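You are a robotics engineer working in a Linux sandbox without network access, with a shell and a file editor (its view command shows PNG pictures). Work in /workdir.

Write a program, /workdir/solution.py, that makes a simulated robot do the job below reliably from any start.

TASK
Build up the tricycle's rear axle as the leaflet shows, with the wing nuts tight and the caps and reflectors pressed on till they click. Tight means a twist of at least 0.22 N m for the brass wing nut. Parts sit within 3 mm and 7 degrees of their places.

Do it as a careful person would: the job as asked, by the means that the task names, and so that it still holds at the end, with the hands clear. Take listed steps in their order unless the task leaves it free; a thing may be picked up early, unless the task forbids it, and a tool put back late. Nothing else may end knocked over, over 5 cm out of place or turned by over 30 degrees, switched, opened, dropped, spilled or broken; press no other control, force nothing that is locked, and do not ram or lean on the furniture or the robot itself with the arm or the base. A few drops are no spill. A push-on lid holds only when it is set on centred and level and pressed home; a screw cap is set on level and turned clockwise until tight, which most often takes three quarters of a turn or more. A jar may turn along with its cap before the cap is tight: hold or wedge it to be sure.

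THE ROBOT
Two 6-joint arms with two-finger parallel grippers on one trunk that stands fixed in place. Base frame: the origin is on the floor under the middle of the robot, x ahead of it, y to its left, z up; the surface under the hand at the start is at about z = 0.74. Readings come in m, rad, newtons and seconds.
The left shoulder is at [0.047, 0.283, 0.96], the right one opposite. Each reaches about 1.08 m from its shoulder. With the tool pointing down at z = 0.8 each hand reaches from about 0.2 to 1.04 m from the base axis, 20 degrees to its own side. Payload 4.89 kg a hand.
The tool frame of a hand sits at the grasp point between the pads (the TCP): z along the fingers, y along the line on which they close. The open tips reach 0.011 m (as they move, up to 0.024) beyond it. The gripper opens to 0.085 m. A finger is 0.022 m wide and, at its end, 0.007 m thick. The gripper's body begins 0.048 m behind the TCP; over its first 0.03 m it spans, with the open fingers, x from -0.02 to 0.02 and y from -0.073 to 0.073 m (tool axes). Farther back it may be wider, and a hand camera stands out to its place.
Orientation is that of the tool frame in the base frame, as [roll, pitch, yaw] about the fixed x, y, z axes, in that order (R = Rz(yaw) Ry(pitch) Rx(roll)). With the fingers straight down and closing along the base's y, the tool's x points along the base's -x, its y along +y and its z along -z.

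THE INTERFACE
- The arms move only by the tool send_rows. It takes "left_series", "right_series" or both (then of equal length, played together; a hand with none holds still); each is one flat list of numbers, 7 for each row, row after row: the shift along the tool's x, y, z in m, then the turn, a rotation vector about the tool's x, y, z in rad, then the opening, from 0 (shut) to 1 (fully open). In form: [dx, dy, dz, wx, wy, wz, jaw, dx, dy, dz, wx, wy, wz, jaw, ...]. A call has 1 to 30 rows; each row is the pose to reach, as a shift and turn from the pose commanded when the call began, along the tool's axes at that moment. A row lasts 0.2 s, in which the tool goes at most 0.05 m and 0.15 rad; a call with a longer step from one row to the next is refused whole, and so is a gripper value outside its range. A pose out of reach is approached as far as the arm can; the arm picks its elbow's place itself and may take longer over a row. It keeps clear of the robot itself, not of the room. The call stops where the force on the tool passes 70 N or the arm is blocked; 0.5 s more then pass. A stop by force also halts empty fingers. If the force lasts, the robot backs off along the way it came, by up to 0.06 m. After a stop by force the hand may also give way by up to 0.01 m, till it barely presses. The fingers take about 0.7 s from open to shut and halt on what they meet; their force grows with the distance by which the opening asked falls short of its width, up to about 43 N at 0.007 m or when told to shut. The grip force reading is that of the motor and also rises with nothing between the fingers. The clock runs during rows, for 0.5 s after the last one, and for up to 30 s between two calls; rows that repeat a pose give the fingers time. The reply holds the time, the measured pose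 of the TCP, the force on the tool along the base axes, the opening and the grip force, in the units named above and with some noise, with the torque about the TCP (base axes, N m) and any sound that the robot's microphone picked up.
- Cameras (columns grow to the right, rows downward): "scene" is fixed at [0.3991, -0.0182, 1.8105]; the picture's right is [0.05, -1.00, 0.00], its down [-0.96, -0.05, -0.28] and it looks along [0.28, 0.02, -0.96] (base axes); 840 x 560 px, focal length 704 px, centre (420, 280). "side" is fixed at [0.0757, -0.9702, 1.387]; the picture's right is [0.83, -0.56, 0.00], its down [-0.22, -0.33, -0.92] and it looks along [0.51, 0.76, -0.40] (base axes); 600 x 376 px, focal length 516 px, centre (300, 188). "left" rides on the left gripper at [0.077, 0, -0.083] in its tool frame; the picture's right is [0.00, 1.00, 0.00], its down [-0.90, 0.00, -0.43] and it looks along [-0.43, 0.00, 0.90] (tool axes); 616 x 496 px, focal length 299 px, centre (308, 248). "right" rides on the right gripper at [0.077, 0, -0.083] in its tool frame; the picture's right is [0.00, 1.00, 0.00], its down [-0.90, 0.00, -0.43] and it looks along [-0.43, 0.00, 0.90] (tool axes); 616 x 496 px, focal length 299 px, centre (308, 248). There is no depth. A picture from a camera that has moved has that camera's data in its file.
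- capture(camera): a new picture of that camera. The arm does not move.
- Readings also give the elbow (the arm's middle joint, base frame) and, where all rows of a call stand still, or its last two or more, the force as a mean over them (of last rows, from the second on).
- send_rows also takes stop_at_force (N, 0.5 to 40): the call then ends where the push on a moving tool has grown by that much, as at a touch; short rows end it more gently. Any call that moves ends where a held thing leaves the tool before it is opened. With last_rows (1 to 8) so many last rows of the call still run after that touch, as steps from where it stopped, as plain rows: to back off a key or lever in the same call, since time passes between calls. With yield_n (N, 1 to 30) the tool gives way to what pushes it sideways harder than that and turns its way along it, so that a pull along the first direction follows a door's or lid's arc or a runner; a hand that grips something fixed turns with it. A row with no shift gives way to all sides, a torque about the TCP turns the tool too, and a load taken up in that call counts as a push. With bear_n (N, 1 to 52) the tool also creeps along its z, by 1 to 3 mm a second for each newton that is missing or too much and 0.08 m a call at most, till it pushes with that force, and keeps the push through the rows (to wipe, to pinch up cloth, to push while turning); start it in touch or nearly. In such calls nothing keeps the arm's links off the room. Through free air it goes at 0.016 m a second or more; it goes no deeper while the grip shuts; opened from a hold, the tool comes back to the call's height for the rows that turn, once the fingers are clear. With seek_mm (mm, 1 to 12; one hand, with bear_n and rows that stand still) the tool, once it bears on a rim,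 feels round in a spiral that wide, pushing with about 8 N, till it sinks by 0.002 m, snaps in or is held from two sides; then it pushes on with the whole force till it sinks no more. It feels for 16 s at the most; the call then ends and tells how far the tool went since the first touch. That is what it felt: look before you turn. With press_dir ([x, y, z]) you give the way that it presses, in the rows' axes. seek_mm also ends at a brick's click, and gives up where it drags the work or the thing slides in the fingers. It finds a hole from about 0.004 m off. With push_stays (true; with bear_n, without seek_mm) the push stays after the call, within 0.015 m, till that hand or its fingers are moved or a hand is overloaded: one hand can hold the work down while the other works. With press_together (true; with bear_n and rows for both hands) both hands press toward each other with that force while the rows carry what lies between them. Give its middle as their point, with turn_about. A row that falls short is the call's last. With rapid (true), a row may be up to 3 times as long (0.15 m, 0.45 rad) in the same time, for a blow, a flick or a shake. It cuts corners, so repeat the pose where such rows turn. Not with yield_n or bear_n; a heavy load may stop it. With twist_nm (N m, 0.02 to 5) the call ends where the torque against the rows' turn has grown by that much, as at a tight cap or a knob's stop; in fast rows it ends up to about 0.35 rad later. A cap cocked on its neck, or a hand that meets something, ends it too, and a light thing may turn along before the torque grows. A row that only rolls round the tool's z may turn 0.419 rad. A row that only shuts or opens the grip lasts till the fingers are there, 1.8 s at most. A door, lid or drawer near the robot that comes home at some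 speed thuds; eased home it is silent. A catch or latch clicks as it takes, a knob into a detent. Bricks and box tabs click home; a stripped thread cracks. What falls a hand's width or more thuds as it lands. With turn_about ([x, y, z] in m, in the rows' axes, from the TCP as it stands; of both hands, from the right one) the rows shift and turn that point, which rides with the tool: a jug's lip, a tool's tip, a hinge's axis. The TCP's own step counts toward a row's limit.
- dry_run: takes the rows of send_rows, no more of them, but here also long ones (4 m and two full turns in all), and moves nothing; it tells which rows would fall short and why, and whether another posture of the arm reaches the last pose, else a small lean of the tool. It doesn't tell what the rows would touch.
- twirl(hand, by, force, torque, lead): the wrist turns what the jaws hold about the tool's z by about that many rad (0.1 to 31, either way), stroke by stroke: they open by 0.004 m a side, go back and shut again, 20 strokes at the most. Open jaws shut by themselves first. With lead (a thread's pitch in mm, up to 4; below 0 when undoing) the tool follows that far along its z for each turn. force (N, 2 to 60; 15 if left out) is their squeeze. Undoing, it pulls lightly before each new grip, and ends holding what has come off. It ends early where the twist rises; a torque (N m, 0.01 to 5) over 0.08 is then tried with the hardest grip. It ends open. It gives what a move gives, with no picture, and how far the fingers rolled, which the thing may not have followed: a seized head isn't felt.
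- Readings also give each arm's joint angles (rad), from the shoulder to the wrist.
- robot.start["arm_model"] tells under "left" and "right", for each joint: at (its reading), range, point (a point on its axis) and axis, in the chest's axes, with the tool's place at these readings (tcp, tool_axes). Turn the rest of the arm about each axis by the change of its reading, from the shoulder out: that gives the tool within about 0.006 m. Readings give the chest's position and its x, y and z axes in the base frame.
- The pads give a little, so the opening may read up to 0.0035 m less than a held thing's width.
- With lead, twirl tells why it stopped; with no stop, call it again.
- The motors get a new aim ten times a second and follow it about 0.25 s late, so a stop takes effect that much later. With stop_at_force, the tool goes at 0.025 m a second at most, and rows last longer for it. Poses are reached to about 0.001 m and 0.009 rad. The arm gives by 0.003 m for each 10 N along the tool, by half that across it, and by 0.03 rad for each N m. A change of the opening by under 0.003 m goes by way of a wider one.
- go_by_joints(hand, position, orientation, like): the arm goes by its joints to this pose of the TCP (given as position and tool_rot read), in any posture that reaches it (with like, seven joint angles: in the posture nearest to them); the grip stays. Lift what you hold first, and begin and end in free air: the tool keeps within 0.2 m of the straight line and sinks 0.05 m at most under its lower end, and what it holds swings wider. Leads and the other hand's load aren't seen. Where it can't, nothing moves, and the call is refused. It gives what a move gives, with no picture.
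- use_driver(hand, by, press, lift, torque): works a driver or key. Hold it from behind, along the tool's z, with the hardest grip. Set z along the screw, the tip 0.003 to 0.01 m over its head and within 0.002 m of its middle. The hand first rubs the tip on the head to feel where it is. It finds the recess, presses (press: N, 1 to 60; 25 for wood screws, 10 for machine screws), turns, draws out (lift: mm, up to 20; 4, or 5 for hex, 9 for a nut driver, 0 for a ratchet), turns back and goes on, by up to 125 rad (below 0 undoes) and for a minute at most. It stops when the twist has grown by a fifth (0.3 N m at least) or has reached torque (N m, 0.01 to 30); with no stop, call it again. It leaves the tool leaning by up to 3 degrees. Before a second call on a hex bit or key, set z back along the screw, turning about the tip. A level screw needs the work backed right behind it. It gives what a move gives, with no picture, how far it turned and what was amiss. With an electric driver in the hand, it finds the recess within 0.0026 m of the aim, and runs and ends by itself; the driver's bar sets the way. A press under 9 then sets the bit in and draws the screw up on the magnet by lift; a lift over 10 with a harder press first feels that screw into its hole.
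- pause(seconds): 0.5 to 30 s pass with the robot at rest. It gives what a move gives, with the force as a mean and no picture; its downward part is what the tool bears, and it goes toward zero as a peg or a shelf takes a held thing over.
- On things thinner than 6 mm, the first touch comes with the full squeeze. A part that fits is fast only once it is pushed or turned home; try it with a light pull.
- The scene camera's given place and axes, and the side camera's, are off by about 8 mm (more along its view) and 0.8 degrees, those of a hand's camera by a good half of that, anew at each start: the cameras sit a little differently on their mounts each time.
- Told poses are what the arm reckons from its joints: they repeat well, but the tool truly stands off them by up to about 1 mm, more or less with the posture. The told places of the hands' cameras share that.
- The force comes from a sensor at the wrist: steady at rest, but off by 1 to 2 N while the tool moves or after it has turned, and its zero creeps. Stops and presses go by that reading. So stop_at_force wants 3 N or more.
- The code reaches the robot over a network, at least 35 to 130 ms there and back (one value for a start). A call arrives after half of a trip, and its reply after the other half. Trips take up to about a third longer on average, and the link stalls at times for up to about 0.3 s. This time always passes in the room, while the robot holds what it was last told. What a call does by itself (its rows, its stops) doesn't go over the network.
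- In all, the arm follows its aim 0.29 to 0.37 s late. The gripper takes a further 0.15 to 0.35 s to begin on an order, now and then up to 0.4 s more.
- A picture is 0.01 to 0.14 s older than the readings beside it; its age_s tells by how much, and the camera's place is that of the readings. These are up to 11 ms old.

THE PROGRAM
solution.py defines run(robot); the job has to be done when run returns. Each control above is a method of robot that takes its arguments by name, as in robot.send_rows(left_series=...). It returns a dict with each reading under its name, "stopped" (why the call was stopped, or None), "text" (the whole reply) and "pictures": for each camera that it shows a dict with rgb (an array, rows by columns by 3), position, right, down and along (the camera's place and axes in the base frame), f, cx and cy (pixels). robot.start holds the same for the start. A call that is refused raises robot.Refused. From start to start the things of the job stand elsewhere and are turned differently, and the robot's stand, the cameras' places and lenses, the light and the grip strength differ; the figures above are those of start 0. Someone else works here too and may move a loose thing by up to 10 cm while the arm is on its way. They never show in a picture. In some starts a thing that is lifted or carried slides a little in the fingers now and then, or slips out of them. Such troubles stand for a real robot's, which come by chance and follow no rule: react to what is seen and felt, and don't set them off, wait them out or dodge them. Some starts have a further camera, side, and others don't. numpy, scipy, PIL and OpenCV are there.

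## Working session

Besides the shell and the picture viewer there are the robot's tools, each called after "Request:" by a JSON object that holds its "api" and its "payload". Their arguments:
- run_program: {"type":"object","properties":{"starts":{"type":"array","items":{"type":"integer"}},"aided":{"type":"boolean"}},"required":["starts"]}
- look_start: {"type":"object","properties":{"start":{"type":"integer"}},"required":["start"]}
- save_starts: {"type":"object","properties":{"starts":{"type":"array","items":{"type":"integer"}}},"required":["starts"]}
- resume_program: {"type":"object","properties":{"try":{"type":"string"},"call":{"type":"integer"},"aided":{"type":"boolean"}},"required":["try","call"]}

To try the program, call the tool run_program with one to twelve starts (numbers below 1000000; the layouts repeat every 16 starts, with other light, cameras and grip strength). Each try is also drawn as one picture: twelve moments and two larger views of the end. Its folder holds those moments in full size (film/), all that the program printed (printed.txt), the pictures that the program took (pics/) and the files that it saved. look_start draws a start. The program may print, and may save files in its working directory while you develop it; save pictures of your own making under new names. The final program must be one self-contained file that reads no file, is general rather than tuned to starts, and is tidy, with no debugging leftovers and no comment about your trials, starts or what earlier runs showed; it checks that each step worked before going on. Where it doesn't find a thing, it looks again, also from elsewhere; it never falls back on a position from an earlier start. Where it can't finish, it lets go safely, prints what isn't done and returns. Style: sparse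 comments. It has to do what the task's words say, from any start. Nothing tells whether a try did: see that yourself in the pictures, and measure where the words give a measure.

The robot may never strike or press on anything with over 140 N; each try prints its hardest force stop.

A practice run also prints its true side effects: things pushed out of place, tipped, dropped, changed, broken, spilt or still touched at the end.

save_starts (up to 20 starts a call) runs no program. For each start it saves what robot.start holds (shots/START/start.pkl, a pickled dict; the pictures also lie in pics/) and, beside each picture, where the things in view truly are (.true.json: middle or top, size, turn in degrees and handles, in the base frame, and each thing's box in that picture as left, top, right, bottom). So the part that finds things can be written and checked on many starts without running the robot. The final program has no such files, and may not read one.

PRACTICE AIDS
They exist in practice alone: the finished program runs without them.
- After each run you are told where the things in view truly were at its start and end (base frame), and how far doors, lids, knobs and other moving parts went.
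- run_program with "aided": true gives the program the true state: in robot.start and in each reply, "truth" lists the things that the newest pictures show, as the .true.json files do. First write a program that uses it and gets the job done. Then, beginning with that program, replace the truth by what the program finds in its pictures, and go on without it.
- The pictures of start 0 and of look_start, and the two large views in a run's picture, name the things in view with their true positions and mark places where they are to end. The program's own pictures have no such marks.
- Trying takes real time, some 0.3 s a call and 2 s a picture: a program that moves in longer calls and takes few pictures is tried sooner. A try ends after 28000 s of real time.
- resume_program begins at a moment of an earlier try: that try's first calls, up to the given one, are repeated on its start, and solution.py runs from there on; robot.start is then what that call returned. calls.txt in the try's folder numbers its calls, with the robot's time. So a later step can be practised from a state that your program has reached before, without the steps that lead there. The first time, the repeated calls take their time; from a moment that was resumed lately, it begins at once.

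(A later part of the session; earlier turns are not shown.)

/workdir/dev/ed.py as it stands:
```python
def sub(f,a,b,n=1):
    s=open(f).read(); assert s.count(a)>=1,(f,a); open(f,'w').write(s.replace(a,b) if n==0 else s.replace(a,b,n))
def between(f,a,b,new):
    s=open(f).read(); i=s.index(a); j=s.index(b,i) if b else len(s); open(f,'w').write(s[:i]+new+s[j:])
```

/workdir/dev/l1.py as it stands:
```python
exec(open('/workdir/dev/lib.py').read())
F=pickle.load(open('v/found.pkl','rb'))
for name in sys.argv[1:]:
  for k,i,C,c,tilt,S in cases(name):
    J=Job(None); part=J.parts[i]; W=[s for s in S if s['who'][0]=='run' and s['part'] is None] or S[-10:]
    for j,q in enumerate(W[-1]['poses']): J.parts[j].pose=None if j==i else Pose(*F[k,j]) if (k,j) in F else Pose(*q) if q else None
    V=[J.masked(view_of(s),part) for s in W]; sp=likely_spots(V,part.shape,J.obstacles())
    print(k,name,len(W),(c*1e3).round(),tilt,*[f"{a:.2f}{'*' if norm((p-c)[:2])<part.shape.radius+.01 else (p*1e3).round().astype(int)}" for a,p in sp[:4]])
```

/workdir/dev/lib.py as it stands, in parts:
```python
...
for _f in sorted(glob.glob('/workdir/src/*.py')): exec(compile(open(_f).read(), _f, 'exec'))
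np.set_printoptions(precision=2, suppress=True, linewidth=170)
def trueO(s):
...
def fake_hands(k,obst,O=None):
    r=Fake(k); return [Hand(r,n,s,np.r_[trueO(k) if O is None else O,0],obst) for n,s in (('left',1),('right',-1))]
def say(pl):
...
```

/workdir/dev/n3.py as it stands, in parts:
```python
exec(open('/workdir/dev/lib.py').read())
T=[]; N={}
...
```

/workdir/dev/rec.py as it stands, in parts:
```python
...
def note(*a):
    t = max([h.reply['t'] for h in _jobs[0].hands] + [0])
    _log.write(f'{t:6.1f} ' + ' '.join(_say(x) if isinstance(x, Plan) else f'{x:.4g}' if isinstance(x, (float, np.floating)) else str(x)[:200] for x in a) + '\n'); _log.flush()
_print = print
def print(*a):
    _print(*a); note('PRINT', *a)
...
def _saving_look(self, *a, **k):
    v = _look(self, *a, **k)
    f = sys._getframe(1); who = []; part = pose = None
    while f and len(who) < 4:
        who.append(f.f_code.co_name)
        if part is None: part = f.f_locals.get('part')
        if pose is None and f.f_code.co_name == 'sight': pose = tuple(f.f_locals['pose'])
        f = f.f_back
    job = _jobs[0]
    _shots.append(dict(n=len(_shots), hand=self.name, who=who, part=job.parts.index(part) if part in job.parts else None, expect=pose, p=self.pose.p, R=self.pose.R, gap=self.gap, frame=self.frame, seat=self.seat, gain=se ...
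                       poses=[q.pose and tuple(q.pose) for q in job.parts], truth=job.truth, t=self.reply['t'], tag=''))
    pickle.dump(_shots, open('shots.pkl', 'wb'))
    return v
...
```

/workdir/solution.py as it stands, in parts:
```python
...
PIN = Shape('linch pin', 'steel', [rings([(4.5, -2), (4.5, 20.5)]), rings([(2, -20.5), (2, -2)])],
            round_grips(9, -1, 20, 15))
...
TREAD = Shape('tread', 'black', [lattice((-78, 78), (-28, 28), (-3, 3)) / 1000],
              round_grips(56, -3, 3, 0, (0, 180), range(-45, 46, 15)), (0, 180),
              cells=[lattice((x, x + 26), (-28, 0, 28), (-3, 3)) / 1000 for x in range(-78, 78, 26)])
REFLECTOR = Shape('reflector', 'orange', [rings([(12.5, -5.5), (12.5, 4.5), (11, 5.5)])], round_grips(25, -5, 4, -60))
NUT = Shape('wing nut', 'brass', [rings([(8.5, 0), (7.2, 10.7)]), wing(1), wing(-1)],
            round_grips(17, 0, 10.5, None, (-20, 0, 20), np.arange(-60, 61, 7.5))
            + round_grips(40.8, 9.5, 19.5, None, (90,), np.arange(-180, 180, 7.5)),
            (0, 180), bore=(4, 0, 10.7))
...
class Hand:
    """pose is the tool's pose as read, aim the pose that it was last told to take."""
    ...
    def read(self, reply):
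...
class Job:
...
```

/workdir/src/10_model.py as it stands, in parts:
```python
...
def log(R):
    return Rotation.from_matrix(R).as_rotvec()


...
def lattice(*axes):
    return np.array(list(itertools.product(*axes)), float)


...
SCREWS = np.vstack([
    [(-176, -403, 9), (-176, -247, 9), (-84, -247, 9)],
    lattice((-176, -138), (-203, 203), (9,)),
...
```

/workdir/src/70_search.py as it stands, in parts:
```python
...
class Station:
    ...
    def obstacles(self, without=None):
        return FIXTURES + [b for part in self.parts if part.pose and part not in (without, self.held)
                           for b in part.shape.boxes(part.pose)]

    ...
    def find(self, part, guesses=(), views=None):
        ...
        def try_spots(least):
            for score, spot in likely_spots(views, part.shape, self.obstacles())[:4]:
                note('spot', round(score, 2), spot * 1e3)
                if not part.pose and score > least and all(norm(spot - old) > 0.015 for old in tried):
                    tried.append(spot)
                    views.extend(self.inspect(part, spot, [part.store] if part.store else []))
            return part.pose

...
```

```bash
cd /workdir && python dev/l1.py spacer washer pin cap reflector tread wheel | sed 's/  */ /g; s/\[ /[/g; s/\. / /g'
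```

```text
64 spacer 10 [-97 39 9.] 90 0.85* 0.83[-44 -192 12] 0.69[-4 -276 12] 0.63[84 -180 12]
65 spacer 10 [-42 -110 9.] 90 0.94[-124 264 12] 0.88[32 -380 12] 0.86[-120 376 12] 0.85*
66 spacer 10 [-44 -123 9.] 90 0.84* 0.83[-116 76 12] 0.42[112 364 12] 0.39[20 -308 12]
69 spacer 10 [35 294 9.] 90 0.85* 0.47[-24 -80 128] 0.32[-84 -404 12] 0.32[-40 -544 12]
71 spacer 10 [-157 -41 18.] 90 0.47* 0.29[-32 -544 12] 0.26[-84 -404 12] 0.23[36 -544 12]
74 spacer 10 [-136 -55 18.] 90 0.84* 0.39[-44 -12 128] 0.35[-84 -404 12] 0.35[-8 -8 128]
75 spacer 10 [-96 -75 9.] 90 0.85* 0.59[-24 -40 128] 0.50[24 -84 128] 0.41[-84 -404 12]
78 spacer 10 [-94 80 9.] 90 0.94[-96 276 12] 0.94[-116 228 12] 0.87* 0.72[-24 -240 12]
64 washer 10 [-94 -148 1.] 180 0.65[-204 -12 12] 0.55* 0.36[24 -212 12] 0.30[-176 88 12]
65 washer 10 [-163 130 23.] 90 0.58[12 -156 12] 0.55[-36 -228 12] 0.39* 0.28[36 -380 12]
66 washer 10 [-157 90 23.] 90 0.63[172 -264 12] 0.60[0 -424 12] 0.33[-120 68 12] 0.23*
67 washer 10 [68 177 14.] 90 0.69[-32 -132 12] 0.69[-32 -160 12] 0.60[-80 -136 12] 0.54*
69 washer 10 [-40 -146 1.] 0 0.70[52 -212 12] 0.67[-80 -176 12] 0.56* 0.24[-84 -404 12]
71 washer 10 [-157 -110 10.] 180 0.73[168 -252 12] 0.72* 0.66[-180 -432 12] 0.17[56 -28 12]
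74 washer 10 [-8 137 14.] 90 0.73[-208 -380 12] 0.62* 0.60[140 -280 12]
75 washer 10 [-63 106 1.] 0 0.70[16 -424 12] 0.62[-192 -452 12] 0.35* 0.19[52 84 12]
78 washer 10 [-157 129 23.] 90 0.67[-96 -132 12] 0.65[-76 -196 12] 0.62[-100 -156 12] 0.22*
64 pin 10 [-65 -267 4.] 90 0.69[-48 -216 12] 0.56[-16 -160 12] 0.56[-4 -276 12] 0.54[84 -180 12]
65 pin 10 [-100 -375 32.] 0 0.81[32 -380 12] 0.62[-160 392 12] 0.62[-116 396 12] 0.59[-116 256 12]
66 pin 10 [-88 -343 13.] 90 0.73[-116 76 12] 0.46* 0.24[-84 -400 12] 0.24[112 364 12]
67 pin 10 [-100 -375 32.] 0 0.26[-36 -544 12] 0.17[-84 -404 12] 0.16[-44 -12 128]
69 pin 10 [-101 -275 32.] 0 0.25[-40 -544 12] 0.20[-84 -400 12]
71 pin 10 [-87 -339 13.] 90 0.51* 0.23[-36 -544 12] 0.16[36 -544 12] 0.15[8 -544 12]
74 pin 10 [-100 -275 32.] 0 0.21[-84 -404 12]
75 pin 10 [-100 -375 32.] 0 0.27[-84 -404 12] 0.27[-36 -544 12] 0.15[28 -544 12]
78 pin 10 [-40 -5 122.] 90 0.63[-116 152 12] 0.57[-80 284 12] 0.55[60 -108 12] 0.55[-148 144 12]
64 cap 10 [-113 -220 9.] 0 0.91* 0.77[-48 -216 12] 0.64[-4 -276 12] 0.63[-16 -160 12]
65 cap 10 [-86 209 9.] 180 0.92[-124 268 12] 0.91[-148 272 12] 0.86[32 -380 12] 0.86[-120 376 12]
66 cap 10 [-120 77 13.] 90 0.81* 0.33[-84 -400 12] 0.31[112 364 12] 0.27[60 -544 12]
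69 cap 10 [-78 160 9.] 0 0.92* 0.30[-40 -544 12] 0.29[-84 -404 12] 0.16[112 364 12]
71 cap 10 [-110 142 9.] 0 0.92* 0.27[-32 -544 12] 0.22[-84 -404 12] 0.21[36 -544 12]
74 cap 10 [-155 -158 18.] 0 0.79* 0.31[-84 -404 12] 0.21[-176 -544 12] 0.20[-36 -8 128]
75 cap 10 [-88 -152 9.] 0 0.92* 0.34[-36 -544 12] 0.32[-84 -404 12] 0.15[-96 -536 12]
78 cap 10 [-86 -63 13.] 90 0.94[-108 224 12] 0.93[-92 260 12] 0.90* 0.69[12 -216 12]
64 reflector 10 [-123 -309 14.] 0 0.33*
67 reflector 10 [-123 -307 14.] 0 0.52* 0.19[-32 -160 12] 0.17[-84 -152 12]
69 reflector 10 [-125 -254 14.] 0 0.27* 0.22[-88 -176 12] 0.16[48 -220 12]
74 reflector 10 [-116 -57 13.] 90 0.74* 0.14[152 -280 12]
75 reflector 10 [-139 -366 22.] 90 0.57* 0.15[-184 -448 12] 0.14[8 -412 12]
66 tread 10 [-92 169 8.] 3 0.77*
67 tread 10 [-138 324 24.] 0 0.58* 0.51* 0.18[8 -24 128]
69 tread 10 [-147 320 24.] 0 0.64* 0.52*
71 tread 10 [-38 181 3.] 180 0.75*
74 tread 10 [-87 184 8.] 11 0.76* 0.23[-52 -32 128]
75 tread 10 [-57 162 5.] 2 0.75* 0.21[-16 -36 128] 0.14*
66 wheel 10 [-26 -292 71.] 90 0.60* 0.23[-120 80 12] 0.13[-48 -76 128]
67 wheel 10 [33 -436 29.] 165 0.92* 0.23[-44 -76 128] 0.13[12 -80 128]
69 wheel 10 [-9 -351 34.] 161 0.92* 0.15[-24 -76 128]
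71 wheel 10 [-12 -334 36.] 167 0.92*
74 wheel 10 [47 350 80.] 90 0.38* 0.22[-44 -76 128] 0.19* 0.16*
75 wheel 10 [48 -350 80.] 90 0.41[120 -396 12] 0.27[-32 -76 128] 0.16[208 -228 12] 0.12*
```

```bash
cd /workdir && cat > /tmp/e.py <<'EOF'
exec(open('dev/ed.py').read())
sub('src/10_model.py','[(-176, -403, 9), (-176, -247, 9), (-84, -247, 9)],','lattice((-176, -84), (-403, -247), (9,)),')
sub('src/70_search.py','self.obstacles())[:4]:\n                note(\'spot\', round(score, 2), spot * 1e3)\n','self.obstacles())[:6]:\n')
sub('src/70_search.py','                    tried.append(spot)\n','                    note(\'spot\', round(score, 2), spot * 1e3)\n                    tried.append(spot)\n')
sub('dev/lib.py','Hand(r,n,s,','Hand(r,r.start,n,s,')
sub('dev/lib.py',"np.set_printoptions","note=lambda *a: None\nnp.set_printoptions")
sub('dev/rec.py',"if part is None: part = f.f_locals.get('part')","if part is None: part = f.f_locals.get('part') or f.f_locals.get('nut')")
EOF
python /tmp/e.py
cat > dev/only.py <<'EOF'

import os
_print(os.getcwd())
_persist = Job.persist
def _only(self, step, part):
    if part.shape in (TREAD, NUT, REFLECTOR, PIN): _persist(self, step, part)
Job.persist = _only
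EOF
cat > dev/lg.py <<'EOF'
import sys,glob,re
# condensed logs: lg.py RUN [all]
for d in sorted(glob.glob(f'/workdir/runs/{sys.argv[1]}*')):
    L=open(d+'/log.txt').read().split('\n'); print('==',d[14:],L[-2][:7]); hot=0
    for l in L:
        w=l.split()
        if len(w)<2: continue
        if w[1]=='PRINT': hot=int(sys.argv[2]) if len(sys.argv)>2 else 0
        show=w[1]=='PRINT' or hot>0 or (len(sys.argv)>3 and re.search(sys.argv[3],l))
        hot-=w[1]!='PRINT'
        if show: print(re.sub(r'\[ ','[',re.sub(' +',' ',l))[:150])
EOF
cat src/*.py dev/rec.py dev/only.py > solution.py; python -c "
exec(open('solution.py').read().split('import pickle')[0])"; python -m pyflakes solution.py 2>/dev/null | head
```

```text
(no output)
```

Request:
{"api": "run_program", "payload": {"starts": [84,86,88,89,90,92], "aided": true}}

```text
start 84: the program crashed; ended at 107 s after 44 calls; force stops 0; side effects: none; picture: runs/017_start84/film.png
truly, at the start (base frame, m): axle spacer middle [0.693, 0.18, 0.757], turned 0.0 degrees; axle washer middle [0.693, 0.23, 0.763], turned 0.0 degrees; axle washer middle [0.693, 0.27, 0.763], turned 0.0 degrees; repainted wheel middle [0.9, 0.49, 0.82], turned 0.0 degrees; linch pin middle [0.75, -0.135, 0.772], turned -90.0 degrees; axle spacer middle [0.693, 0.1, 0.757], turned 0.0 degrees; axle washer middle [0.693, 0.05, 0.763], turned 0.0 degrees; axle washer middle [0.693, 0.01, 0.763], turned 0.0 degrees; repainted wheel middle [0.9, -0.21, 0.82], turned 0.0 degrees; linch pin middle [0.75, -0.235, 0.772], turned -90.0 degrees; rubber tread middle [0.71, 0.465, 0.764], turned -90.0 degrees; axle cap middle [0.693, 0.319, 0.762], turned 0.0 degrees; tail reflector middle [0.692, -0.13, 0.761],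 turned -90.0 degrees; brass wing nut middle [0.636, -0.164, 0.747], turned 103.0 degrees; axle cap middle [0.693, -0.04, 0.762], turned 0.0 degrees; tail reflector middle [0.692, -0.24, 0.761], turned -90.0 degrees
truly, at the end (base frame, m): axle spacer middle [0.693, 0.18, 0.757], turned 0.0 degrees; axle washer middle [0.693, 0.23, 0.763], turned 0.0 degrees; axle washer middle [0.693, 0.27, 0.763], turned 0.0 degrees; repainted wheel middle [0.9, 0.49, 0.82], turned 0.0 degrees; linch pin middle [0.75, -0.135, 0.772], turned -90.0 degrees; axle spacer middle [0.693, 0.1, 0.757], turned 0.0 degrees; axle washer middle [0.693, 0.05, 0.763], turned 0.0 degrees; axle washer middle [0.693, 0.01, 0.763], turned 0.0 degrees; repainted wheel middle [0.9, -0.21, 0.82], turned 0.0 degrees; linch pin middle [0.75, -0.235, 0.772], turned -90.0 degrees; rubber tread middle [0.71, 0.465, 0.764], turned -90.0 degrees; axle cap middle [0.693, 0.319, 0.762], turned 0.0 degrees; tail reflector middle [0.692, -0.13, 0.761], turned -90.0 degrees; brass wing nut middle [0.636, -0.164, 0.747], turned 103.0 degrees; axle cap middle [0.693, -0.04, 0.762], turned 0.0 degrees; tail reflector middle [0.692, -0.24, 0.761], turned -90.0 degrees
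/workdir/runs/017_start84
right wing nut: the part has slipped in the right hand
right wing nut: the part has slipped in the right hand
Traceback (most recent call last):
  File "solution.py", line 1215, in persist
    if step(part):
       ~~~~^^^^^^
  File "solution.py", line 1237, in clear_away
    self.set_down(plan.end)
    ~~~~~~~~~~~~~^^^^^^^^^^
  File "solution.py", line 1304, in set_down
    self.lower(pose)
    ~~~~~~~~~~^^^^^^
  File "solution.py", line 1295, in lower
    hand.travel((pose @ self.plan.grip).shifted(LIFT * Z))
    ~~~~~~~~~~~^^^^^^^^^^^^^^^^^^^^^^^^^^^^^^^^^^^^^^^^^^^
  File "solution.py", line 882, in travel
    self.play(poses, [opening] * len(poses))
    ~~~~~~~~~^^^^^^^^^^^^^^^^^^^^^^^^^^^^^^^
  File "solution.py", line 1504, in _traced_play
    return _play(self, *a, **k)
  File "solution.py", line 855, in play
    raise Moved(f'the part has slipped in the {self.name} hand')
<run_path>.Moved: the part has slipped in the right hand

During handling of the above exception, another exception occurred:

Traceback (most recent call last):
  File "solution.py", line 1455, in run
    step()
    ~~~~^^
  File "solution.py", line 1203, in run
    self.persist(self.clear_away, nut)
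    ~~~~~~~~~~~~^^^^^^^^^^^^^^^^^^^^^^
  File "solution.py", line 1514, in _only
    if part.shape in (TREAD, NUT, REFLECTOR, PIN): _persist(self, step, part)
                                                   ~~~~~~~~^^^^^^^^^^^^^^^^^^
  File "solution.py", line 1223, in persist
    self.find(part, guesses + [start] * (norm(start.p - part.pose.p) > 0.01 or not guesses))
                              ~~~~~~~~^~~~~~~~~~~~~~~~~~~~~~~~~~~~~~~~~~~~~~~~~~~~~~~~~~~~~
TypeError: can't multiply sequence by non-int of type 'numpy.bool'

start 86: the program ran to its end; ended at 225 s after 87 calls; force stops 0; side effects: none; picture: runs/017_start86/film.png
truly, at the start (base frame, m): axle spacer middle [0.643, 0.08, 0.757], turned 0.0 degrees; axle washer middle [0.643, 0.13, 0.763], turned 0.0 degrees; axle washer middle [0.643, 0.17, 0.763], turned 0.0 degrees; repainted wheel middle [0.85, 0.39, 0.82], turned 0.0 degrees; linch pin middle [0.7, -0.235, 0.772], turned -90.0 degrees; axle spacer middle [0.643, 0.0, 0.757], turned 0.0 degrees; axle washer middle [0.643, -0.05, 0.763], turned 0.0 degrees; axle washer middle [0.643, -0.09, 0.763], turned 0.0 degrees; repainted wheel middle [0.85, -0.31, 0.82], turned 0.0 degrees; linch pin middle [0.7, -0.335, 0.772], turned -90.0 degrees; rubber tread middle [0.66, 0.365, 0.764], turned -90.0 degrees; axle cap middle [0.643, 0.219, 0.762], turned 0.0 degrees; tail reflector middle [0.642, -0.23, 0.761], turned -90.0 degrees; brass wing nut middle [0.703, -0.174, 0.747], turned 175.0 degrees; axle cap middle [0.643, -0.14, 0.762], turned 0.0 degrees; tail reflector middle [0.642, -0.34, 0.761], turned -90.0 degrees
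truly, at the end (base frame, m): axle spacer middle [0.643, 0.08, 0.757], turned 0.0 degrees; axle washer middle [0.643, 0.13, 0.763], turned 0.0 degrees; axle washer middle [0.643, 0.17, 0.763], turned 0.0 degrees; repainted wheel middle [0.85, 0.39, 0.82], turned 0.0 degrees; linch pin middle [0.796, 0.198, 0.846], turned -90.0 degrees; axle spacer middle [0.643, 0.0, 0.757], turned 0.0 degrees; axle washer middle [0.643, -0.05, 0.763], turned 0.0 degrees; axle washer middle [0.643, -0.09, 0.763], turned 0.0 degrees; repainted wheel middle [0.85, -0.31, 0.82], turned 0.0 degrees; linch pin middle [0.798, -0.118, 0.846], turned -90.0 degrees; rubber tread middle [0.798, 0.041, 0.861], turned -90.0 degrees; axle cap middle [0.643, 0.219, 0.762], turned 0.0 degrees; tail reflector middle [0.642, -0.23, 0.761], turned -90.0 degrees; brass wing nut middle [0.837, -0.21, 0.747], turned -49.0 degrees; axle cap middle [0.643, -0.14, 0.762], turned 0.0 degrees; tail reflector middle [0.642, -0.34, 0.761], turned -90.0 degrees
/workdir/runs/017_start86
Stopped: the left wing nut lies where the fingers cannot get at it.
Not done: left wing nut, right wing nut, right reflector, left reflector.

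start 88: the program ran to its end; ended at 980 s after 478 calls; force stops 0; side effects: none; picture: runs/017_start88/film.png
truly, at the start (base frame, m): axle spacer middle [0.643, 0.08, 0.757], turned 0.0 degrees; axle washer middle [0.643, 0.13, 0.763], turned 0.0 degrees; axle washer middle [0.643, 0.17, 0.763], turned 0.0 degrees; repainted wheel middle [0.85, 0.39, 0.82], turned 0.0 degrees; linch pin middle [0.7, -0.235, 0.772], turned -90.0 degrees; axle spacer middle [0.643, 0.0, 0.757], turned 0.0 degrees; axle washer middle [0.643, -0.05, 0.763], turned 0.0 degrees; axle washer middle [0.643, -0.09, 0.763], turned 0.0 degrees; repainted wheel middle [0.85, -0.31, 0.82], turned 0.0 degrees; linch pin middle [0.7, -0.335, 0.772], turned -90.0 degrees; rubber tread middle [0.66, 0.365, 0.764], turned -90.0 degrees; axle cap middle [0.643, 0.219, 0.762], turned 0.0 degrees; tail reflector middle [0.642, -0.23, 0.761], turned -90.0 degrees; brass wing nut middle [0.73, -0.388, 0.748], turned 27.0 degrees; axle cap middle [0.643, -0.14, 0.762], turned 0.0 degrees; tail reflector middle [0.642, -0.34, 0.761], turned -90.0 degrees
truly, at the end (base frame, m): axle spacer middle [0.643, 0.08, 0.757], turned 0.0 degrees; axle washer middle [0.643, 0.13, 0.763], turned 0.0 degrees; axle washer middle [0.643, 0.17, 0.763], turned 0.0 degrees; repainted wheel middle [0.85, 0.39, 0.82], turned 0.0 degrees; linch pin middle [0.798, 0.197, 0.846], turned -90.0 degrees; axle spacer middle [0.643, 0.0, 0.757], turned 0.0 degrees; axle washer middle [0.643, -0.05, 0.763], turned 0.0 degrees; axle washer middle [0.643, -0.09, 0.763], turned 0.0 degrees; repainted wheel middle [0.85, -0.31, 0.82], turned 0.0 degrees; linch pin middle [0.798, -0.118, 0.846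], turned -90.0 degrees; rubber tread middle [0.796, 0.039, 0.861], turned -90.0 degrees; axle cap middle [0.643, 0.219, 0.762], turned 0.0 degrees; tail reflector middle [0.735, 0.088, 0.842], turned -90.0 degrees; brass wing nut middle [0.797, -0.018, 0.875], turned -60.0 degrees; axle cap middle [0.643, -0.14, 0.762], turned 0.0 degrees; tail reflector middle [0.735, -0.008, 0.842], turned -90.0 degrees
/workdir/runs/017_start88
right wing nut: the fingers have missed it
right wing nut: the fingers have missed it
right wing nut: the fingers have missed it
right wing nut: the fingers have missed it
The rear axle is built up.

start 89: the program ran to its end; ended at 438 s after 191 calls; force stops 0; side effects: none; picture: runs/017_start89/film.png
truly, at the start (base frame, m): axle spacer middle [0.643, 0.18, 0.757], turned 0.0 degrees; axle washer middle [0.643, 0.23, 0.763], turned 0.0 degrees; axle washer middle [0.643, 0.27, 0.763], turned 0.0 degrees; repainted wheel middle [0.85, 0.49, 0.82], turned 0.0 degrees; linch pin middle [0.7, -0.135, 0.772], turned -90.0 degrees; axle spacer middle [0.643, 0.1, 0.757], turned 0.0 degrees; axle washer middle [0.643, 0.05, 0.763], turned 0.0 degrees; axle washer middle [0.643, 0.01, 0.763], turned 0.0 degrees; repainted wheel middle [0.85, -0.21, 0.82], turned 0.0 degrees; linch pin middle [0.7, -0.235, 0.772], turned -90.0 degrees; rubber tread middle [0.66, 0.465, 0.764], turned -90.0 degrees; axle cap middle [0.643, 0.319, 0.762], turned 0.0 degrees; tail reflector middle [0.642, -0.13, 0.761], turned -90.0 degrees; brass wing nut middle [0.649, -0.091, 0.75], turned -3.0 degrees; axle cap middle [0.643, -0.04, 0.762], turned 0.0 degrees; tail reflector middle [0.642, -0.24, 0.761], turned -90.0 degrees
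truly, at the end (base frame, m): axle spacer middle [0.643, 0.18, 0.757], turned 0.0 degrees; axle washer middle [0.643, 0.23, 0.763], turned 0.0 degrees; axle washer middle [0.643, 0.27, 0.763], turned 0.0 degrees; repainted wheel middle [0.85, 0.49, 0.82], turned 0.0 degrees; linch pin middle [0.797, 0.298, 0.846], turned -90.0 degrees; axle spacer middle [0.643, 0.1, 0.757], turned 0.0 degrees; axle washer middle [0.643, 0.05, 0.763], turned 0.0 degrees; axle washer middle [0.643, 0.01, 0.763], turned 0.0 degrees; repainted wheel middle [0.85, -0.21, 0.82], turned 0.0 degrees; linch pin middle [0.798, -0.018, 0.846], turned -90.0 degrees; rubber tread middle [0.797, 0.14, 0.861], turned -90.0 degrees; axle cap middle [0.643, 0.319, 0.762], turned 0.0 degrees; tail reflector middle [0.642, -0.13, 0.761], turned -90.0 degrees; brass wing nut middle [0.797, 0.198, 0.881], turned -162.0 degrees; axle cap middle [0.643, -0.04, 0.762], turned 0.0 degrees; tail reflector middle [0.642, -0.24, 0.761], turned -90.0 degrees
/workdir/runs/017_start89
Stopped: the left wing nut does not get tight.
Not done: left wing nut, right wing nut, right reflector, left reflector.

start 90: the program crashed; ended at 168 s after 69 calls; force stops 0; side effects: none; picture: runs/017_start90/film.png
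truly, at the start (base frame, m): axle spacer middle [0.643, 0.08, 0.757], turned 0.0 degrees; axle washer middle [0.643, 0.13, 0.763], turned 0.0 degrees; axle washer middle [0.643, 0.17, 0.763], turned 0.0 degrees; repainted wheel middle [0.85, 0.39, 0.82], turned 0.0 degrees; linch pin middle [0.7, -0.235, 0.772], turned -90.0 degrees; axle spacer middle [0.643, 0.0, 0.757], turned 0.0 degrees; axle washer middle [0.643, -0.05, 0.763], turned 0.0 degrees; axle washer middle [0.643, -0.09, 0.763], turned 0.0 degrees; repainted wheel middle [0.85, -0.31, 0.82], turned 0.0 degrees; linch pin middle [0.7, -0.335, 0.772], turned -90.0 degrees; rubber tread middle [0.66, 0.365, 0.764], turned -90.0 degrees; axle cap middle [0.643, 0.219, 0.762], turned 0.0 degrees; tail reflector middle [0.642, -0.23, 0.761], turned -90.0 degrees; brass wing nut middle [0.954, -0.24, 0.751], turned -1.0 degrees; axle cap middle [0.643, -0.14, 0.762], turned 0.0 degrees; tail reflector middle [0.642, -0.34, 0.761], turned -90.0 degrees
truly, at the end (base frame, m): axle spacer middle [0.643, 0.08, 0.757], turned 0.0 degrees; axle washer middle [0.643, 0.13, 0.763], turned 0.0 degrees; axle washer middle [0.643, 0.17, 0.763], turned 0.0 degrees; repainted wheel middle [0.85, 0.39, 0.82], turned 0.0 degrees; axle spacer middle [0.643, 0.0, 0.757], turned 0.0 degrees; axle washer middle [0.643, -0.05, 0.763], turned 0.0 degrees; axle washer middle [0.643, -0.09, 0.763], turned 0.0 degrees; repainted wheel middle [0.85, -0.31, 0.82], turned 0.0 degrees; linch pin middle [0.798, -0.118, 0.846], turned -90.0 degrees; rubber tread middle [0.659, 0.365, 0.764], turned -90.0 degrees; axle cap middle [0.643, 0.219, 0.762], turned 0.0 degrees; tail reflector middle [0.642, -0.23, 0.761], turned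 -90.0 degrees; brass wing nut middle [0.954, -0.24, 0.751], turned -1.0 degrees; axle cap middle [0.643, -0.14, 0.762], turned 0.0 degrees; tail reflector middle [0.642, -0.34, 0.761], turned -90.0 degrees; brass wing nut middle [0.587, -0.337, 0.747], turned -103.0 degrees
/workdir/runs/017_start90
left tread: the part has slipped in the left hand
left tread: the part has slipped in the left hand
Traceback (most recent call last):
  File "solution.py", line 1215, in persist
    if step(part):
       ~~~~^^^^^^
  File "solution.py", line 1244, in mount
    self.pick(part, plan)
    ~~~~~~~~~^^^^^^^^^^^^
  File "solution.py", line 1281, in pick
    if not part.sits(start) and hand.push(hand.within_reach(hand.aim.shifted(LIFT * Z)).p - hand.aim.p, 0.005, 15):
                                ~~~~~~~~~^^^^^^^^^^^^^^^^^^^^^^^^^^^^^^^^^^^^^^^^^^^^^^^^^^^^^^^^^^^^^^^^^^^^^^^^^
  File "solution.py", line 897, in push
    self.play(self.line(self.aim.shifted(way), step), stop_at_force=force)
    ~~~~~~~~~^^^^^^^^^^^^^^^^^^^^^^^^^^^^^^^^^^^^^^^^^^^^^^^^^^^^^^^^^^^^^
  File "solution.py", line 1504, in _traced_play
    return _play(self, *a, **k)
  File "solution.py", line 855, in play
    raise Moved(f'the part has slipped in the {self.name} hand')
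<run_path>.Moved: the part has slipped in the left hand

During handling of the above exception, another exception occurred:

Traceback (most recent call last):
  File "solution.py", line 1455, in run
    step()
    ~~~~^^
  File "solution.py", line 1205, in run
    self.persist(self.mount, part)
    ~~~~~~~~~~~~^^^^^^^^^^^^^^^^^^
  File "solution.py", line 1514, in _only
    if part.shape in (TREAD, NUT, REFLECTOR, PIN): _persist(self, step, part)
                                                   ~~~~~~~~^^^^^^^^^^^^^^^^^^
  File "solution.py", line 1223, in persist
    self.find(part, guesses + [start] * (norm(start.p - part.pose.p) > 0.01 or not guesses))
                              ~~~~~~~~^~~~~~~~~~~~~~~~~~~~~~~~~~~~~~~~~~~~~~~~~~~~~~~~~~~~~
TypeError: can't multiply sequence by non-int of type 'numpy.bool'

start 92: the program ran to its end; ended at 551 s after 267 calls; force stops 0; side effects: none; picture: runs/017_start92/film.png
truly, at the start (base frame, m): axle spacer middle [0.643, 0.08, 0.757], turned 0.0 degrees; axle washer middle [0.643, 0.13, 0.763], turned 0.0 degrees; axle washer middle [0.643, 0.17, 0.763], turned 0.0 degrees; repainted wheel middle [0.85, 0.39, 0.82], turned 0.0 degrees; linch pin middle [0.7, -0.235, 0.772], turned -90.0 degrees; axle spacer middle [0.643, 0.0, 0.757], turned 0.0 degrees; axle washer middle [0.643, -0.05, 0.763], turned 0.0 degrees; axle washer middle [0.643, -0.09, 0.763], turned 0.0 degrees; repainted wheel middle [0.85, -0.31, 0.82], turned 0.0 degrees; linch pin middle [0.7, -0.335, 0.772], turned -90.0 degrees; rubber tread middle [0.66, 0.365, 0.764], turned -90.0 degrees; axle cap middle [0.643, 0.219, 0.762], turned 0.0 degrees; tail reflector middle [0.642, -0.23, 0.761], turned -90.0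 degrees; brass wing nut middle [0.688, -0.402, 0.747], turned 3.0 degrees; axle cap middle [0.643, -0.14, 0.762], turned 0.0 degrees; tail reflector middle [0.642, -0.34, 0.761], turned -90.0 degrees
truly, at the end (base frame, m): axle spacer middle [0.643, 0.08, 0.757], turned 0.0 degrees; axle washer middle [0.643, 0.13, 0.763], turned 0.0 degrees; axle washer middle [0.643, 0.17, 0.763], turned 0.0 degrees; repainted wheel middle [0.85, 0.39, 0.82], turned 0.0 degrees; linch pin middle [0.797, 0.197, 0.847], turned -90.0 degrees; axle spacer middle [0.643, 0.0, 0.757], turned 0.0 degrees; axle washer middle [0.643, -0.05, 0.763], turned 0.0 degrees; axle washer middle [0.643, -0.09, 0.763], turned 0.0 degrees; repainted wheel middle [0.85, -0.31, 0.82], turned 0.0 degrees; linch pin middle [0.796, -0.117, 0.846], turned -90.0 degrees; rubber tread middle [0.798, 0.041, 0.861], turned -90.0 degrees; axle cap middle [0.643, 0.219, 0.762], turned 0.0 degrees; tail reflector middle [0.642, -0.23, 0.761], turned -90.0 degrees; brass wing nut middle [0.797, 0.098, 0.875], turned -176.0 degrees; axle cap middle [0.643, -0.14, 0.762], turned 0.0 degrees; tail reflector middle [0.642, -0.34, 0.761], turned -90.0 degrees
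/workdir/runs/017_start92
Stopped: the right wing nut does not get tight.
Stopped: the right hand has no clear way.
Not done: right wing nut, right reflector, left reflector.
```

```bash
cd /workdir; for s in 84 86 88; do python dev/lg.py 017_start$s 0 . | grep -v -E "pin|tread|frame|slid| spot " | cut -c1-135; done | head -120
```

```text
== 017_start84  103.5 
 0.0 bench [847. 142. 740. -18.] 0.6432
 45.7 inspect left wing nut [-208. -304. 12.] [-204.1 -301. 12.7] 120.8 0.9102 0.7018
 58.2 inspect right wing nut [-60. -140. 12.] [-58.6 -127.9 0.1] 0 0.8268 0.7867
 58.2 plan right wing nut 2.8 right w41 off [3.8 -0. 28.2] tilt 15>15 turn 0 to [35. -252. 0.]
 91.3 sight right wing nut [-0.2 -0.2 0. ] 0.78
 97.3 gripped [-0.3 0.4 0. ] 0.0407 [0.9 0.5 0.2]
 102.7 PRINT right wing nut: the part has slipped in the right hand
 103.5 PRINT right wing nut: the part has slipped in the right hand
== 017_start86  224.4 
 0.0 bench [811. 34. 740. -41.] 0.6505
 47.0 inspect left wing nut [-100. -220. 12.] [-97.7 -223.2 12.6] 120.3 0.9249 0.6527
 58.4 inspect right wing nut [-40. -268. 12.] [-31.9 -266.3 -0.3] 0 0.9147 0.756
 58.4 plan left wing nut 12.4 right w41 off [-12.6 -0. 12.4] tilt 1>1 turn 135 to [42.4 -245.7 13.2]
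 94.5 sight left wing nut [-0.2 0.9 0. ] 0.77
 100.6 gripped [-0. -0.4 0.5] 0.0412 [0.9 -0.9 0. ]
 113.4 lowered [0.6 0.4 -0. ] True
 117.0 sight left wing nut [1. 1.2 0. ] 0.85
 130.5 gripped [0.3 -0.1 -0.2] 0.0084 [0.2 -1. 0. ]
 156.4 gripped [0.3 0.4 -0. ] 0.0084 [0.5 -0.5 0.4]
 187.2 gripped [0.1 1. 0.5] 0.056 [-0.1 -0.4 3.1]
 201.8 PRINT Stopped: the left wing nut lies where the fingers cannot get at it.
 224.4 PRINT Not done: left wing nut, right wing nut, right reflector, left reflector.
== 017_start88  979.8 
 0.0 bench [796. 40. 740. 9.] 0.6621
 45.5 inspect left wing nut [-24. -176. 12.] [-18.6 -183.9 -0.1] 0 0.8725 0.7904
 58.4 inspect right wing nut [-76. -424. 12.] [-74.9 -417.4 7.9] 90 0.9099 0.7583
 58.4 plan left wing nut 3.8 right w41 off [-6.8 0. 28.2] tilt 15>15 turn 0 to [-30. -252. 0.]
 98.8 sight left wing nut [-0.5 0. 0. ] 0.81
 104.7 gripped [0.2 -0.1 0.2] 0.0411 [-0.4 0.3 -0.2]
 114.4 lowered [0. -0.2 -0.1] True
 118.2 sight left wing nut [0.1 -0.2 0. ] 0.8
 131.0 gripped [0.2 -0.1 -0. ] 0.0085 [-0. 0.1 -0.1]
 156.1 gripped [0.1 -0.3 -0.3] 0.0085 [-0.3 0.6 0. ]
 186.3 gripped [0.1 -0.4 -0.2] 0.0561 [-0.2 -0. -0.1]
 200.6 plan left wing nut 3.6 right w17 off [0. 0. 27.] tilt 0>0 turn 110 to [-3. 58. 124.]
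 212.2 sight left wing nut [0.6 -0.3 0. ] 0.76
 217.7 gripped [-1. 0.1 0.1] 0.0173 [-0. 0.2 0. ]
 224.9 sight left wing nut [-0.7 -0.7 0. ] 0.51
 228.0 on stud [-3.5 58.5 131.5]
 235.4 pull True [-3.7 58.4 130.5]
 238.5 sight left wing nut [-0.7 -0.4 0. ] 0.48
 259.4 stroke 0 [13. 11. 15. 17. 18. 16. 16. 17.] 13 []
 275.4 stroke 1 [12. 12. 15. 14. 16. 16. 16. 16.] 12 []
 291.8 stroke 2 [14. 12. 15. 16. 16. 17. 16. 18.] 15 []
 307.4 stroke 3 [13. 11. 17. 15. 17. 18. 17. 17.] 13 []
 324.0 stroke 4 [12. 13. 16. 17. 17. 17. 17. 19.] 15 []
 340.5 stroke 5 [12. 14. 16. 16. 17. 17. 18. 19.] 16 []
 356.3 stroke 6 [12. 10. 14. 16. 15. 17. 17. 17.] 12 []
 372.2 stroke 7 [12. 11. 15. 14. 17. 17. 17. 18.] 13 []
 393.1 stroke 8 [10. 15. 14. 15. 16. 16. 15. 17.] 15 []
 414.0 stroke 9 [11. 15. 14. 17. 16. 18. 18. 18.] 14 []
 433.8 stroke 10 [10. 15. 19. 22. 23. 25. 32. 40.] 12 []
 443.3 stroke 11 [-1. 7. 34.] -1 []
 445.0 sight left wing nut [-0.5 0.3 0. ] 0.83
 445.0 plan right wing nut 6.9 right w41 off [-17.5 0. 17.7] tilt 4>76 turn 88 to [-10.3 1.4 126.1]
 462.3 sight right wing nut [-0.2 0.4 0. ] 0.73
 467.6 gripped [1.4 -0.2 5.2] 0.0269 [-1.9 -0.3 10.3]
 471.1 PRINT right wing nut: the fingers have missed it
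 480.7 inspect right wing nut [-69.7 -427.3 8.5] [-70.2 -414.2 8. ] 90 0.9083 0.6811
 480.7 plan right wing nut 6.9 right w41 off [-14. -0. 23.4] tilt 15>48 turn 73 to [-34.6 -249.4 4. ]
 501.0 sight right wing nut [0.1 0.4 0. ] 0.73
 506.5 gripped [0.6 -0.5 2.9] 0.0272 [-0.4 -0.6 7.3]
 510.2 PRINT right wing nut: the fingers have missed it
 521.5 inspect right wing nut [-64.2 -423.6 8.5] [-67.8 -409.8 7.8] 90 0.9112 0.7511
 521.5 plan right wing nut 7.2 right w41 off [14. 0. 23.4] tilt 15>75 turn 96 to [-8. 0. 124.]
 538.5 sight right wing nut [0.2 -0.4 0. ] 0.82
 544.6 gripped [0.8 -0.6 3.4] 0.0269 [-1.5 -1.4 7.8]
 548.6 PRINT right wing nut: the fingers have missed it
 558.4 inspect right wing nut [-60.4 -418.2 8.5] [-62.4 -413.8 12.8] 120.4 0.9125 0.6934
 558.4 plan right wing nut 9.6 right w41 off [-11.5 0. 21.2] tilt 30>62 turn 96 to [-13.3 0. 128. ]
 575.7 sight right wing nut [-0.4 0.2 0. ] 0.75
 581.2 gripped [0.5 -0.2 1. ] 0.0265 [0.2 -0.6 2.5]
 584.6 PRINT right wing nut: the fingers have missed it
 595.9 inspect right wing nut [-53.9 -418.5 7.5] [-64.3 -408.5 12.9] 120.6 0.9043 0.6655
 595.9 plan right wing nut 13.5 right w41 off [13.3 0. 10.9] tilt 14>14 turn 135 to [-21.7 -247.1 13.3]
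 630.0 sight right wing nut [-0.3 -0.3 0. ] 0.65
 636.0 gripped [-0.1 -0.3 0.4] 0.0408 [-0.3 -0.2 -0.5]
 648.9 lowered [-0. -0.1 0.1] True
 652.1 sight right wing nut [0.5 0.1 0. ] 0.64
 652.1 plan right wing nut 9.0 right w41 off [-11.4 0. 19.3] tilt 23>70 turn 140 to [-8. -5.3 128. ]
 674.3 sight right wing nut [-0.8 -0.8 0. ] 0.75
 680.3 gripped [0.1 -0.3 -0.1] 0.0411 [-0. 0.1 -0.1]
 693.3 lowered [-0.6 -0.1 -0.3] True
 696.8 sight right wing nut [0.4 0.1 0. ] 0.79
 696.8 plan right wing nut 2.5 right w17 off [0. 0. 27.] tilt 0>0 turn 2 to [-3. -58. 124.]
 710.9 sight right wing nut [-0.6 1.2 0. ] 0.8
 716.2 gripped [0.2 -0.1 0.2] 0.0173 [0.1 0.3 0.2]
 720.4 sight right wing nut [0.9 -0. 0. ] 0.74
 723.5 on stud [-3.2 -57.5 131.2]
 731.4 pull True [-3.7 -57.9 130.5]
 734.5 sight right wing nut [-0.2 0.1 0. ] 0.82
 754.8 stroke 0 [10. 16. 15. 16. 15. 16. 17. 17.] 13 []
 770.9 stroke 1 [14. 12. 14. 17. 18. 18. 16. 17.] 14 []
 786.8 stroke 2 [12. 12. 12. 13. 15. 17. 17. 18.] 15 []
 803.0 stroke 3 [11. 13. 17. 17. 18. 18. 18. 17.] 14 []
 819.8 stroke 4 [13. 13. 16. 16. 18. 18. 18. 18.] 13 []
 835.5 stroke 5 [11. 11. 13. 18. 16. 17. 17. 16.] 13 []
 851.2 stroke 6 [13. 12. 14. 13. 17. 17. 18. 17.] 14 []
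 867.8 stroke 7 [12. 11. 14. 16. 17. 16. 15. 18.] 15 []
 888.4 stroke 8 [11. 10. 11. 15. 15. 16. 16. 17.] 12 []
 909.8 stroke 9 [14. 16. 17. 16. 16. 16. 18. 17.] 14 []
 923.3 stroke 10 [1. 11. 28. 31. 47.] 4 []
 924.9 sight right wing nut [-0.1 0.3 0. ] 0.84
 924.9 plan right reflector 1.3 right w25 off [-2.5 0. 19.2] tilt 15>15 turn 0 to [-65. -48. 102.]
 930.1 sight right reflector [-1. 0. 0.] 0.92
 934.8 gripped [0.5 -0.4 -0. ] 0.0245 [0.3 -0.1 -0.2]
 940.6 sight right reflector [0. -0. 0.3] 0.78
 947.9 pressed 7 -0.2773 [0.3 3.2 -2.2] ['snap']
 951.1 sight right reflector [-0.2 0. 0. ] 0.84
 951.1 plan left reflector 1.3 right w25 off [-2.5 0. 19.2] tilt 15>15 turn 0 to [-65. 48. 102.]
 955.2 sight left reflector [-0.5 0. 0. ] 0.92
 959.9 gripped [0.2 -0.4 0.8] 0.0245 [-0.1 0.5 -0.7]
 965.7 sight left reflector [0. -0. -0.2] 0.78
 973.0 pressed 7 -0.3425 [0.3 2.7 -2.5] ['snap']
 976.2 sight left reflector [0.1 0.1 0. ] 0.8
 979.8 PRINT The rear axle is built up.
```

```bash
cd /workdir && for s in 89 92; do python dev/lg.py 017_start$s 0 . | grep -v -E "pin|tread|frame|slid| spot |0\.008|0\.056|stroke (1[2-9]|2[0-2]|[3-7]) " | cut -c1-135; done; grep tighten runs/017_start89/trace.txt | sed -n '3,16p' | cut -c1-150
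```

```text
== 017_start89  437.5 
 0.0 bench [796. 136. 740. -0.] 0.7133
 49.0 inspect left wing nut [-152. -224. 12.] [-150.3 -219.5 8.6] 83.21 0.9101 0.7278
 61.3 inspect right wing nut [-188. -424. 12.] [-180.1 -428.2 -0.2] 0 0.9088 0.765
 61.3 plan right wing nut 4.7 right w41 off [0. 0. 28.7] tilt 0>0 turn 0 to [35. -252. 0.]
 97.4 sight right wing nut [0. 0.4 0. ] 0.78
 103.1 gripped [0.1 0.2 -0.2] 0.0413 [0.3 -0.4 0. ]
 114.0 lowered [0.1 0.1 0.2] True
 117.4 sight right wing nut [0.5 -0.6 0. ] 0.73
 204.5 gripped [-0.3 -0.2 -0.4] 0.0559 [-0.3 -0.1 0.3]
 219.6 plan left wing nut 6.3 right w41 off [-3.5 -0. 26.5] tilt 31>24 turn 105 to [-35.3 -252. 4. ]
 244.9 sight left wing nut [0.5 -0.3 0. ] 0.77
 251.4 gripped [0.4 0.6 0.4] 0.0413 [0.1 -0.7 -0.7]
 263.2 lowered [0.8 0.7 0.7] True
 266.6 sight left wing nut [-1.5 -0.8 -0. ] 0.76
 266.6 plan left wing nut 3.8 left w17 off [0. 0. 27.] tilt 0>0 turn 104 to [-3. 58. 124.]
 279.2 sight left wing nut [-1. -0.9 0. ] 0.79
 285.0 gripped [0.2 -0.3 0.5] 0.0173 [-0.1 -0.1 -0.3]
 292.0 sight left wing nut [-0.8 -0.2 0. ] 0.81
 295.5 on stud [-2.8 57.9 131.3]
 304.3 pull True [-3.7 58. 130.5]
 307.9 sight left wing nut [-0.2 -0.2 0. ] 0.79
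 436.0 PRINT Stopped: the left wing nut does not get tight.
 437.5 PRINT Not done: left wing nut, right wing nut, right reflector, left reflector.
== 017_start92  550.5 
 0.0 bench [802. 40. 740. -9.] 0.7439
 46.8 inspect left wing nut [-116. -432. 12.] [-112.7 -432.2 11.8] 119.7 0.8866 0.6282
 66.0 inspect right wing nut [32. -452. 12.] [38.7 -452.4 -0.2] 0 0.8323 0.6892
 131.4 rim [1.1 -0.2 15.2]
 140.4 sought [1.1 -1.4 -1. ]
 173.3 plan left wing nut 9.0 right w41 off [-11. -0. 15.9] tilt 15>77 turn 104 to [-12.6 2.6 128. ]
 192.4 sight left wing nut [-0. -0.3 0. ] 0.76
 198.5 gripped [0.5 -0.3 0. ] 0.0413 [0.1 1. -0.1]
 210.1 lowered [-0.3 -0.3 -0.4] True
 213.3 sight left wing nut [1.9 0. 0. ] 0.78
 213.3 plan left wing nut 2.4 left w17 off [0. 0. 27.] tilt 0>0 turn 0 to [-3. 58. 124.]
 226.2 sight left wing nut [-1.4 0.6 0. ] 0.85
 231.6 gripped [1.1 -0. 0.4] 0.0172 [-0.1 -0. -0.3]
 235.9 sight left wing nut [-0.4 -0.6 0. ] 0.77
 239.2 on stud [-2.8 58.2 131.1]
 248.1 pull True [-3.5 57.3 130.2]
 251.3 sight left wing nut [-0.4 -0.1 0. ] 0.76
 356.8 stroke 10 [1. 17. 26. 31. 42.] -1 []
 358.5 sight left wing nut [-0.1 -0.2 0. ] 0.77
 358.5 plan right wing nut 2.3 right w17 off [0. 0. 27.] tilt 0>0 turn 10 to [-3. -58. 124.]
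 372.2 sight right wing nut [-0.1 0.5 0. ] 0.74
 377.7 gripped [-0.2 0.9 0.4] 0.0172 [-0.1 0.1 -0.3]
 392.5 sight right wing nut [0.5 0. 0. ] 0.46
 395.5 on stud [-3.6 -58.5 132. ]
 403.7 pull True [-1.9 -59. 131.1]
 406.9 sight right wing nut [-0.1 -0.7 0. ] 0.43
 426.9 stroke 0 [10. 11. 16. 16. 17. 18. 19. 17.] 16 []
 440.0 stroke 1 [15. 13. 13. 17. 17. 17. 19. 21.] 16 []
 455.0 stroke 2 [12. 13. 17. 17. 17. 18. 19. 19.] 16 []
 550.5 PRINT Stopped: the right wing nut does not get tight.
 550.5 PRINT Stopped: the right hand has no clear way.
 550.5 PRINT Not done: right wing nut, right reflector, left reflector.
 317.4 left set_opening<tighten [ -2.8  57.4 155.2] F[-2.8 -3.  -0.3] T[ 60.9 -50.1   7. ] gap 21.1  
 320.4 left tighten<run [ -2.9  57.7 154.3] F[ 2.4  5.4 -0.6] T[-58.9  59.1  -5. ] gap 22.1  
 322.2 left tighten<run [ -2.9  56.7 154.5] F[ 2.8  3.2 -0.1] T[-64.9  52.1  -8. ] gap 52.1  
 324.0 left set_opening<tighten [ -3.   57.  154.4] F[ 2.2  5.6 -0.2] T[-65.9  48.1  -5. ] gap 21.6  
 325.0 left tighten<run [ -3.   56.5 154.8] F[-0.7  2.7 -0.1] T[ 5. -4.  4.] gap 21.6  
 326.8 left tighten<run [ -2.9  55.  154.9] F[ 0.3 -0.3 -0.4] T[7. 2. 1.] gap 52.8  
 328.3 left set_opening<tighten [ -2.9  55.5 154.9] F[ 0.5  2.4 -0.1] T[3. 7. 4.] gap 21.1  
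 329.3 left tighten<run [ -2.8  55.3 154.9] F[-0.4  3.   0.3] T[ 5. -5.  3.] gap 21.1  
 331.1 left tighten<run [ -3.2  53.7 154.8] F[-0.4 -0.3  0.1] T[ 5. -3. -1.] gap 52.3  
 332.7 left set_opening<tighten [ -2.5  54.5 154.9] F[0.  3.6 0.6] T[15. -5.  1.] gap 22.3  
 333.6 left tighten<run [ -2.6  54.3 154.9] F[2.1 5.  0. ] T[4. 2. 0.] gap 22.3  
 335.9 left tighten<run [ -2.7  53.2 154.9] F[-0.2  0.   0. ] T[-0. -1.  1.] gap 52.1  
 337.6 left set_opening<tighten [ -2.6  54.7 154.8] F[0.  3.6 0.9] T[ 3. -0.  1.] gap 21.6  
 338.6 left tighten<run [ -2.7  54.5 154.8] F[2.  4.4 0. ] T[ 7. -0.  1.] gap 22.1  
```

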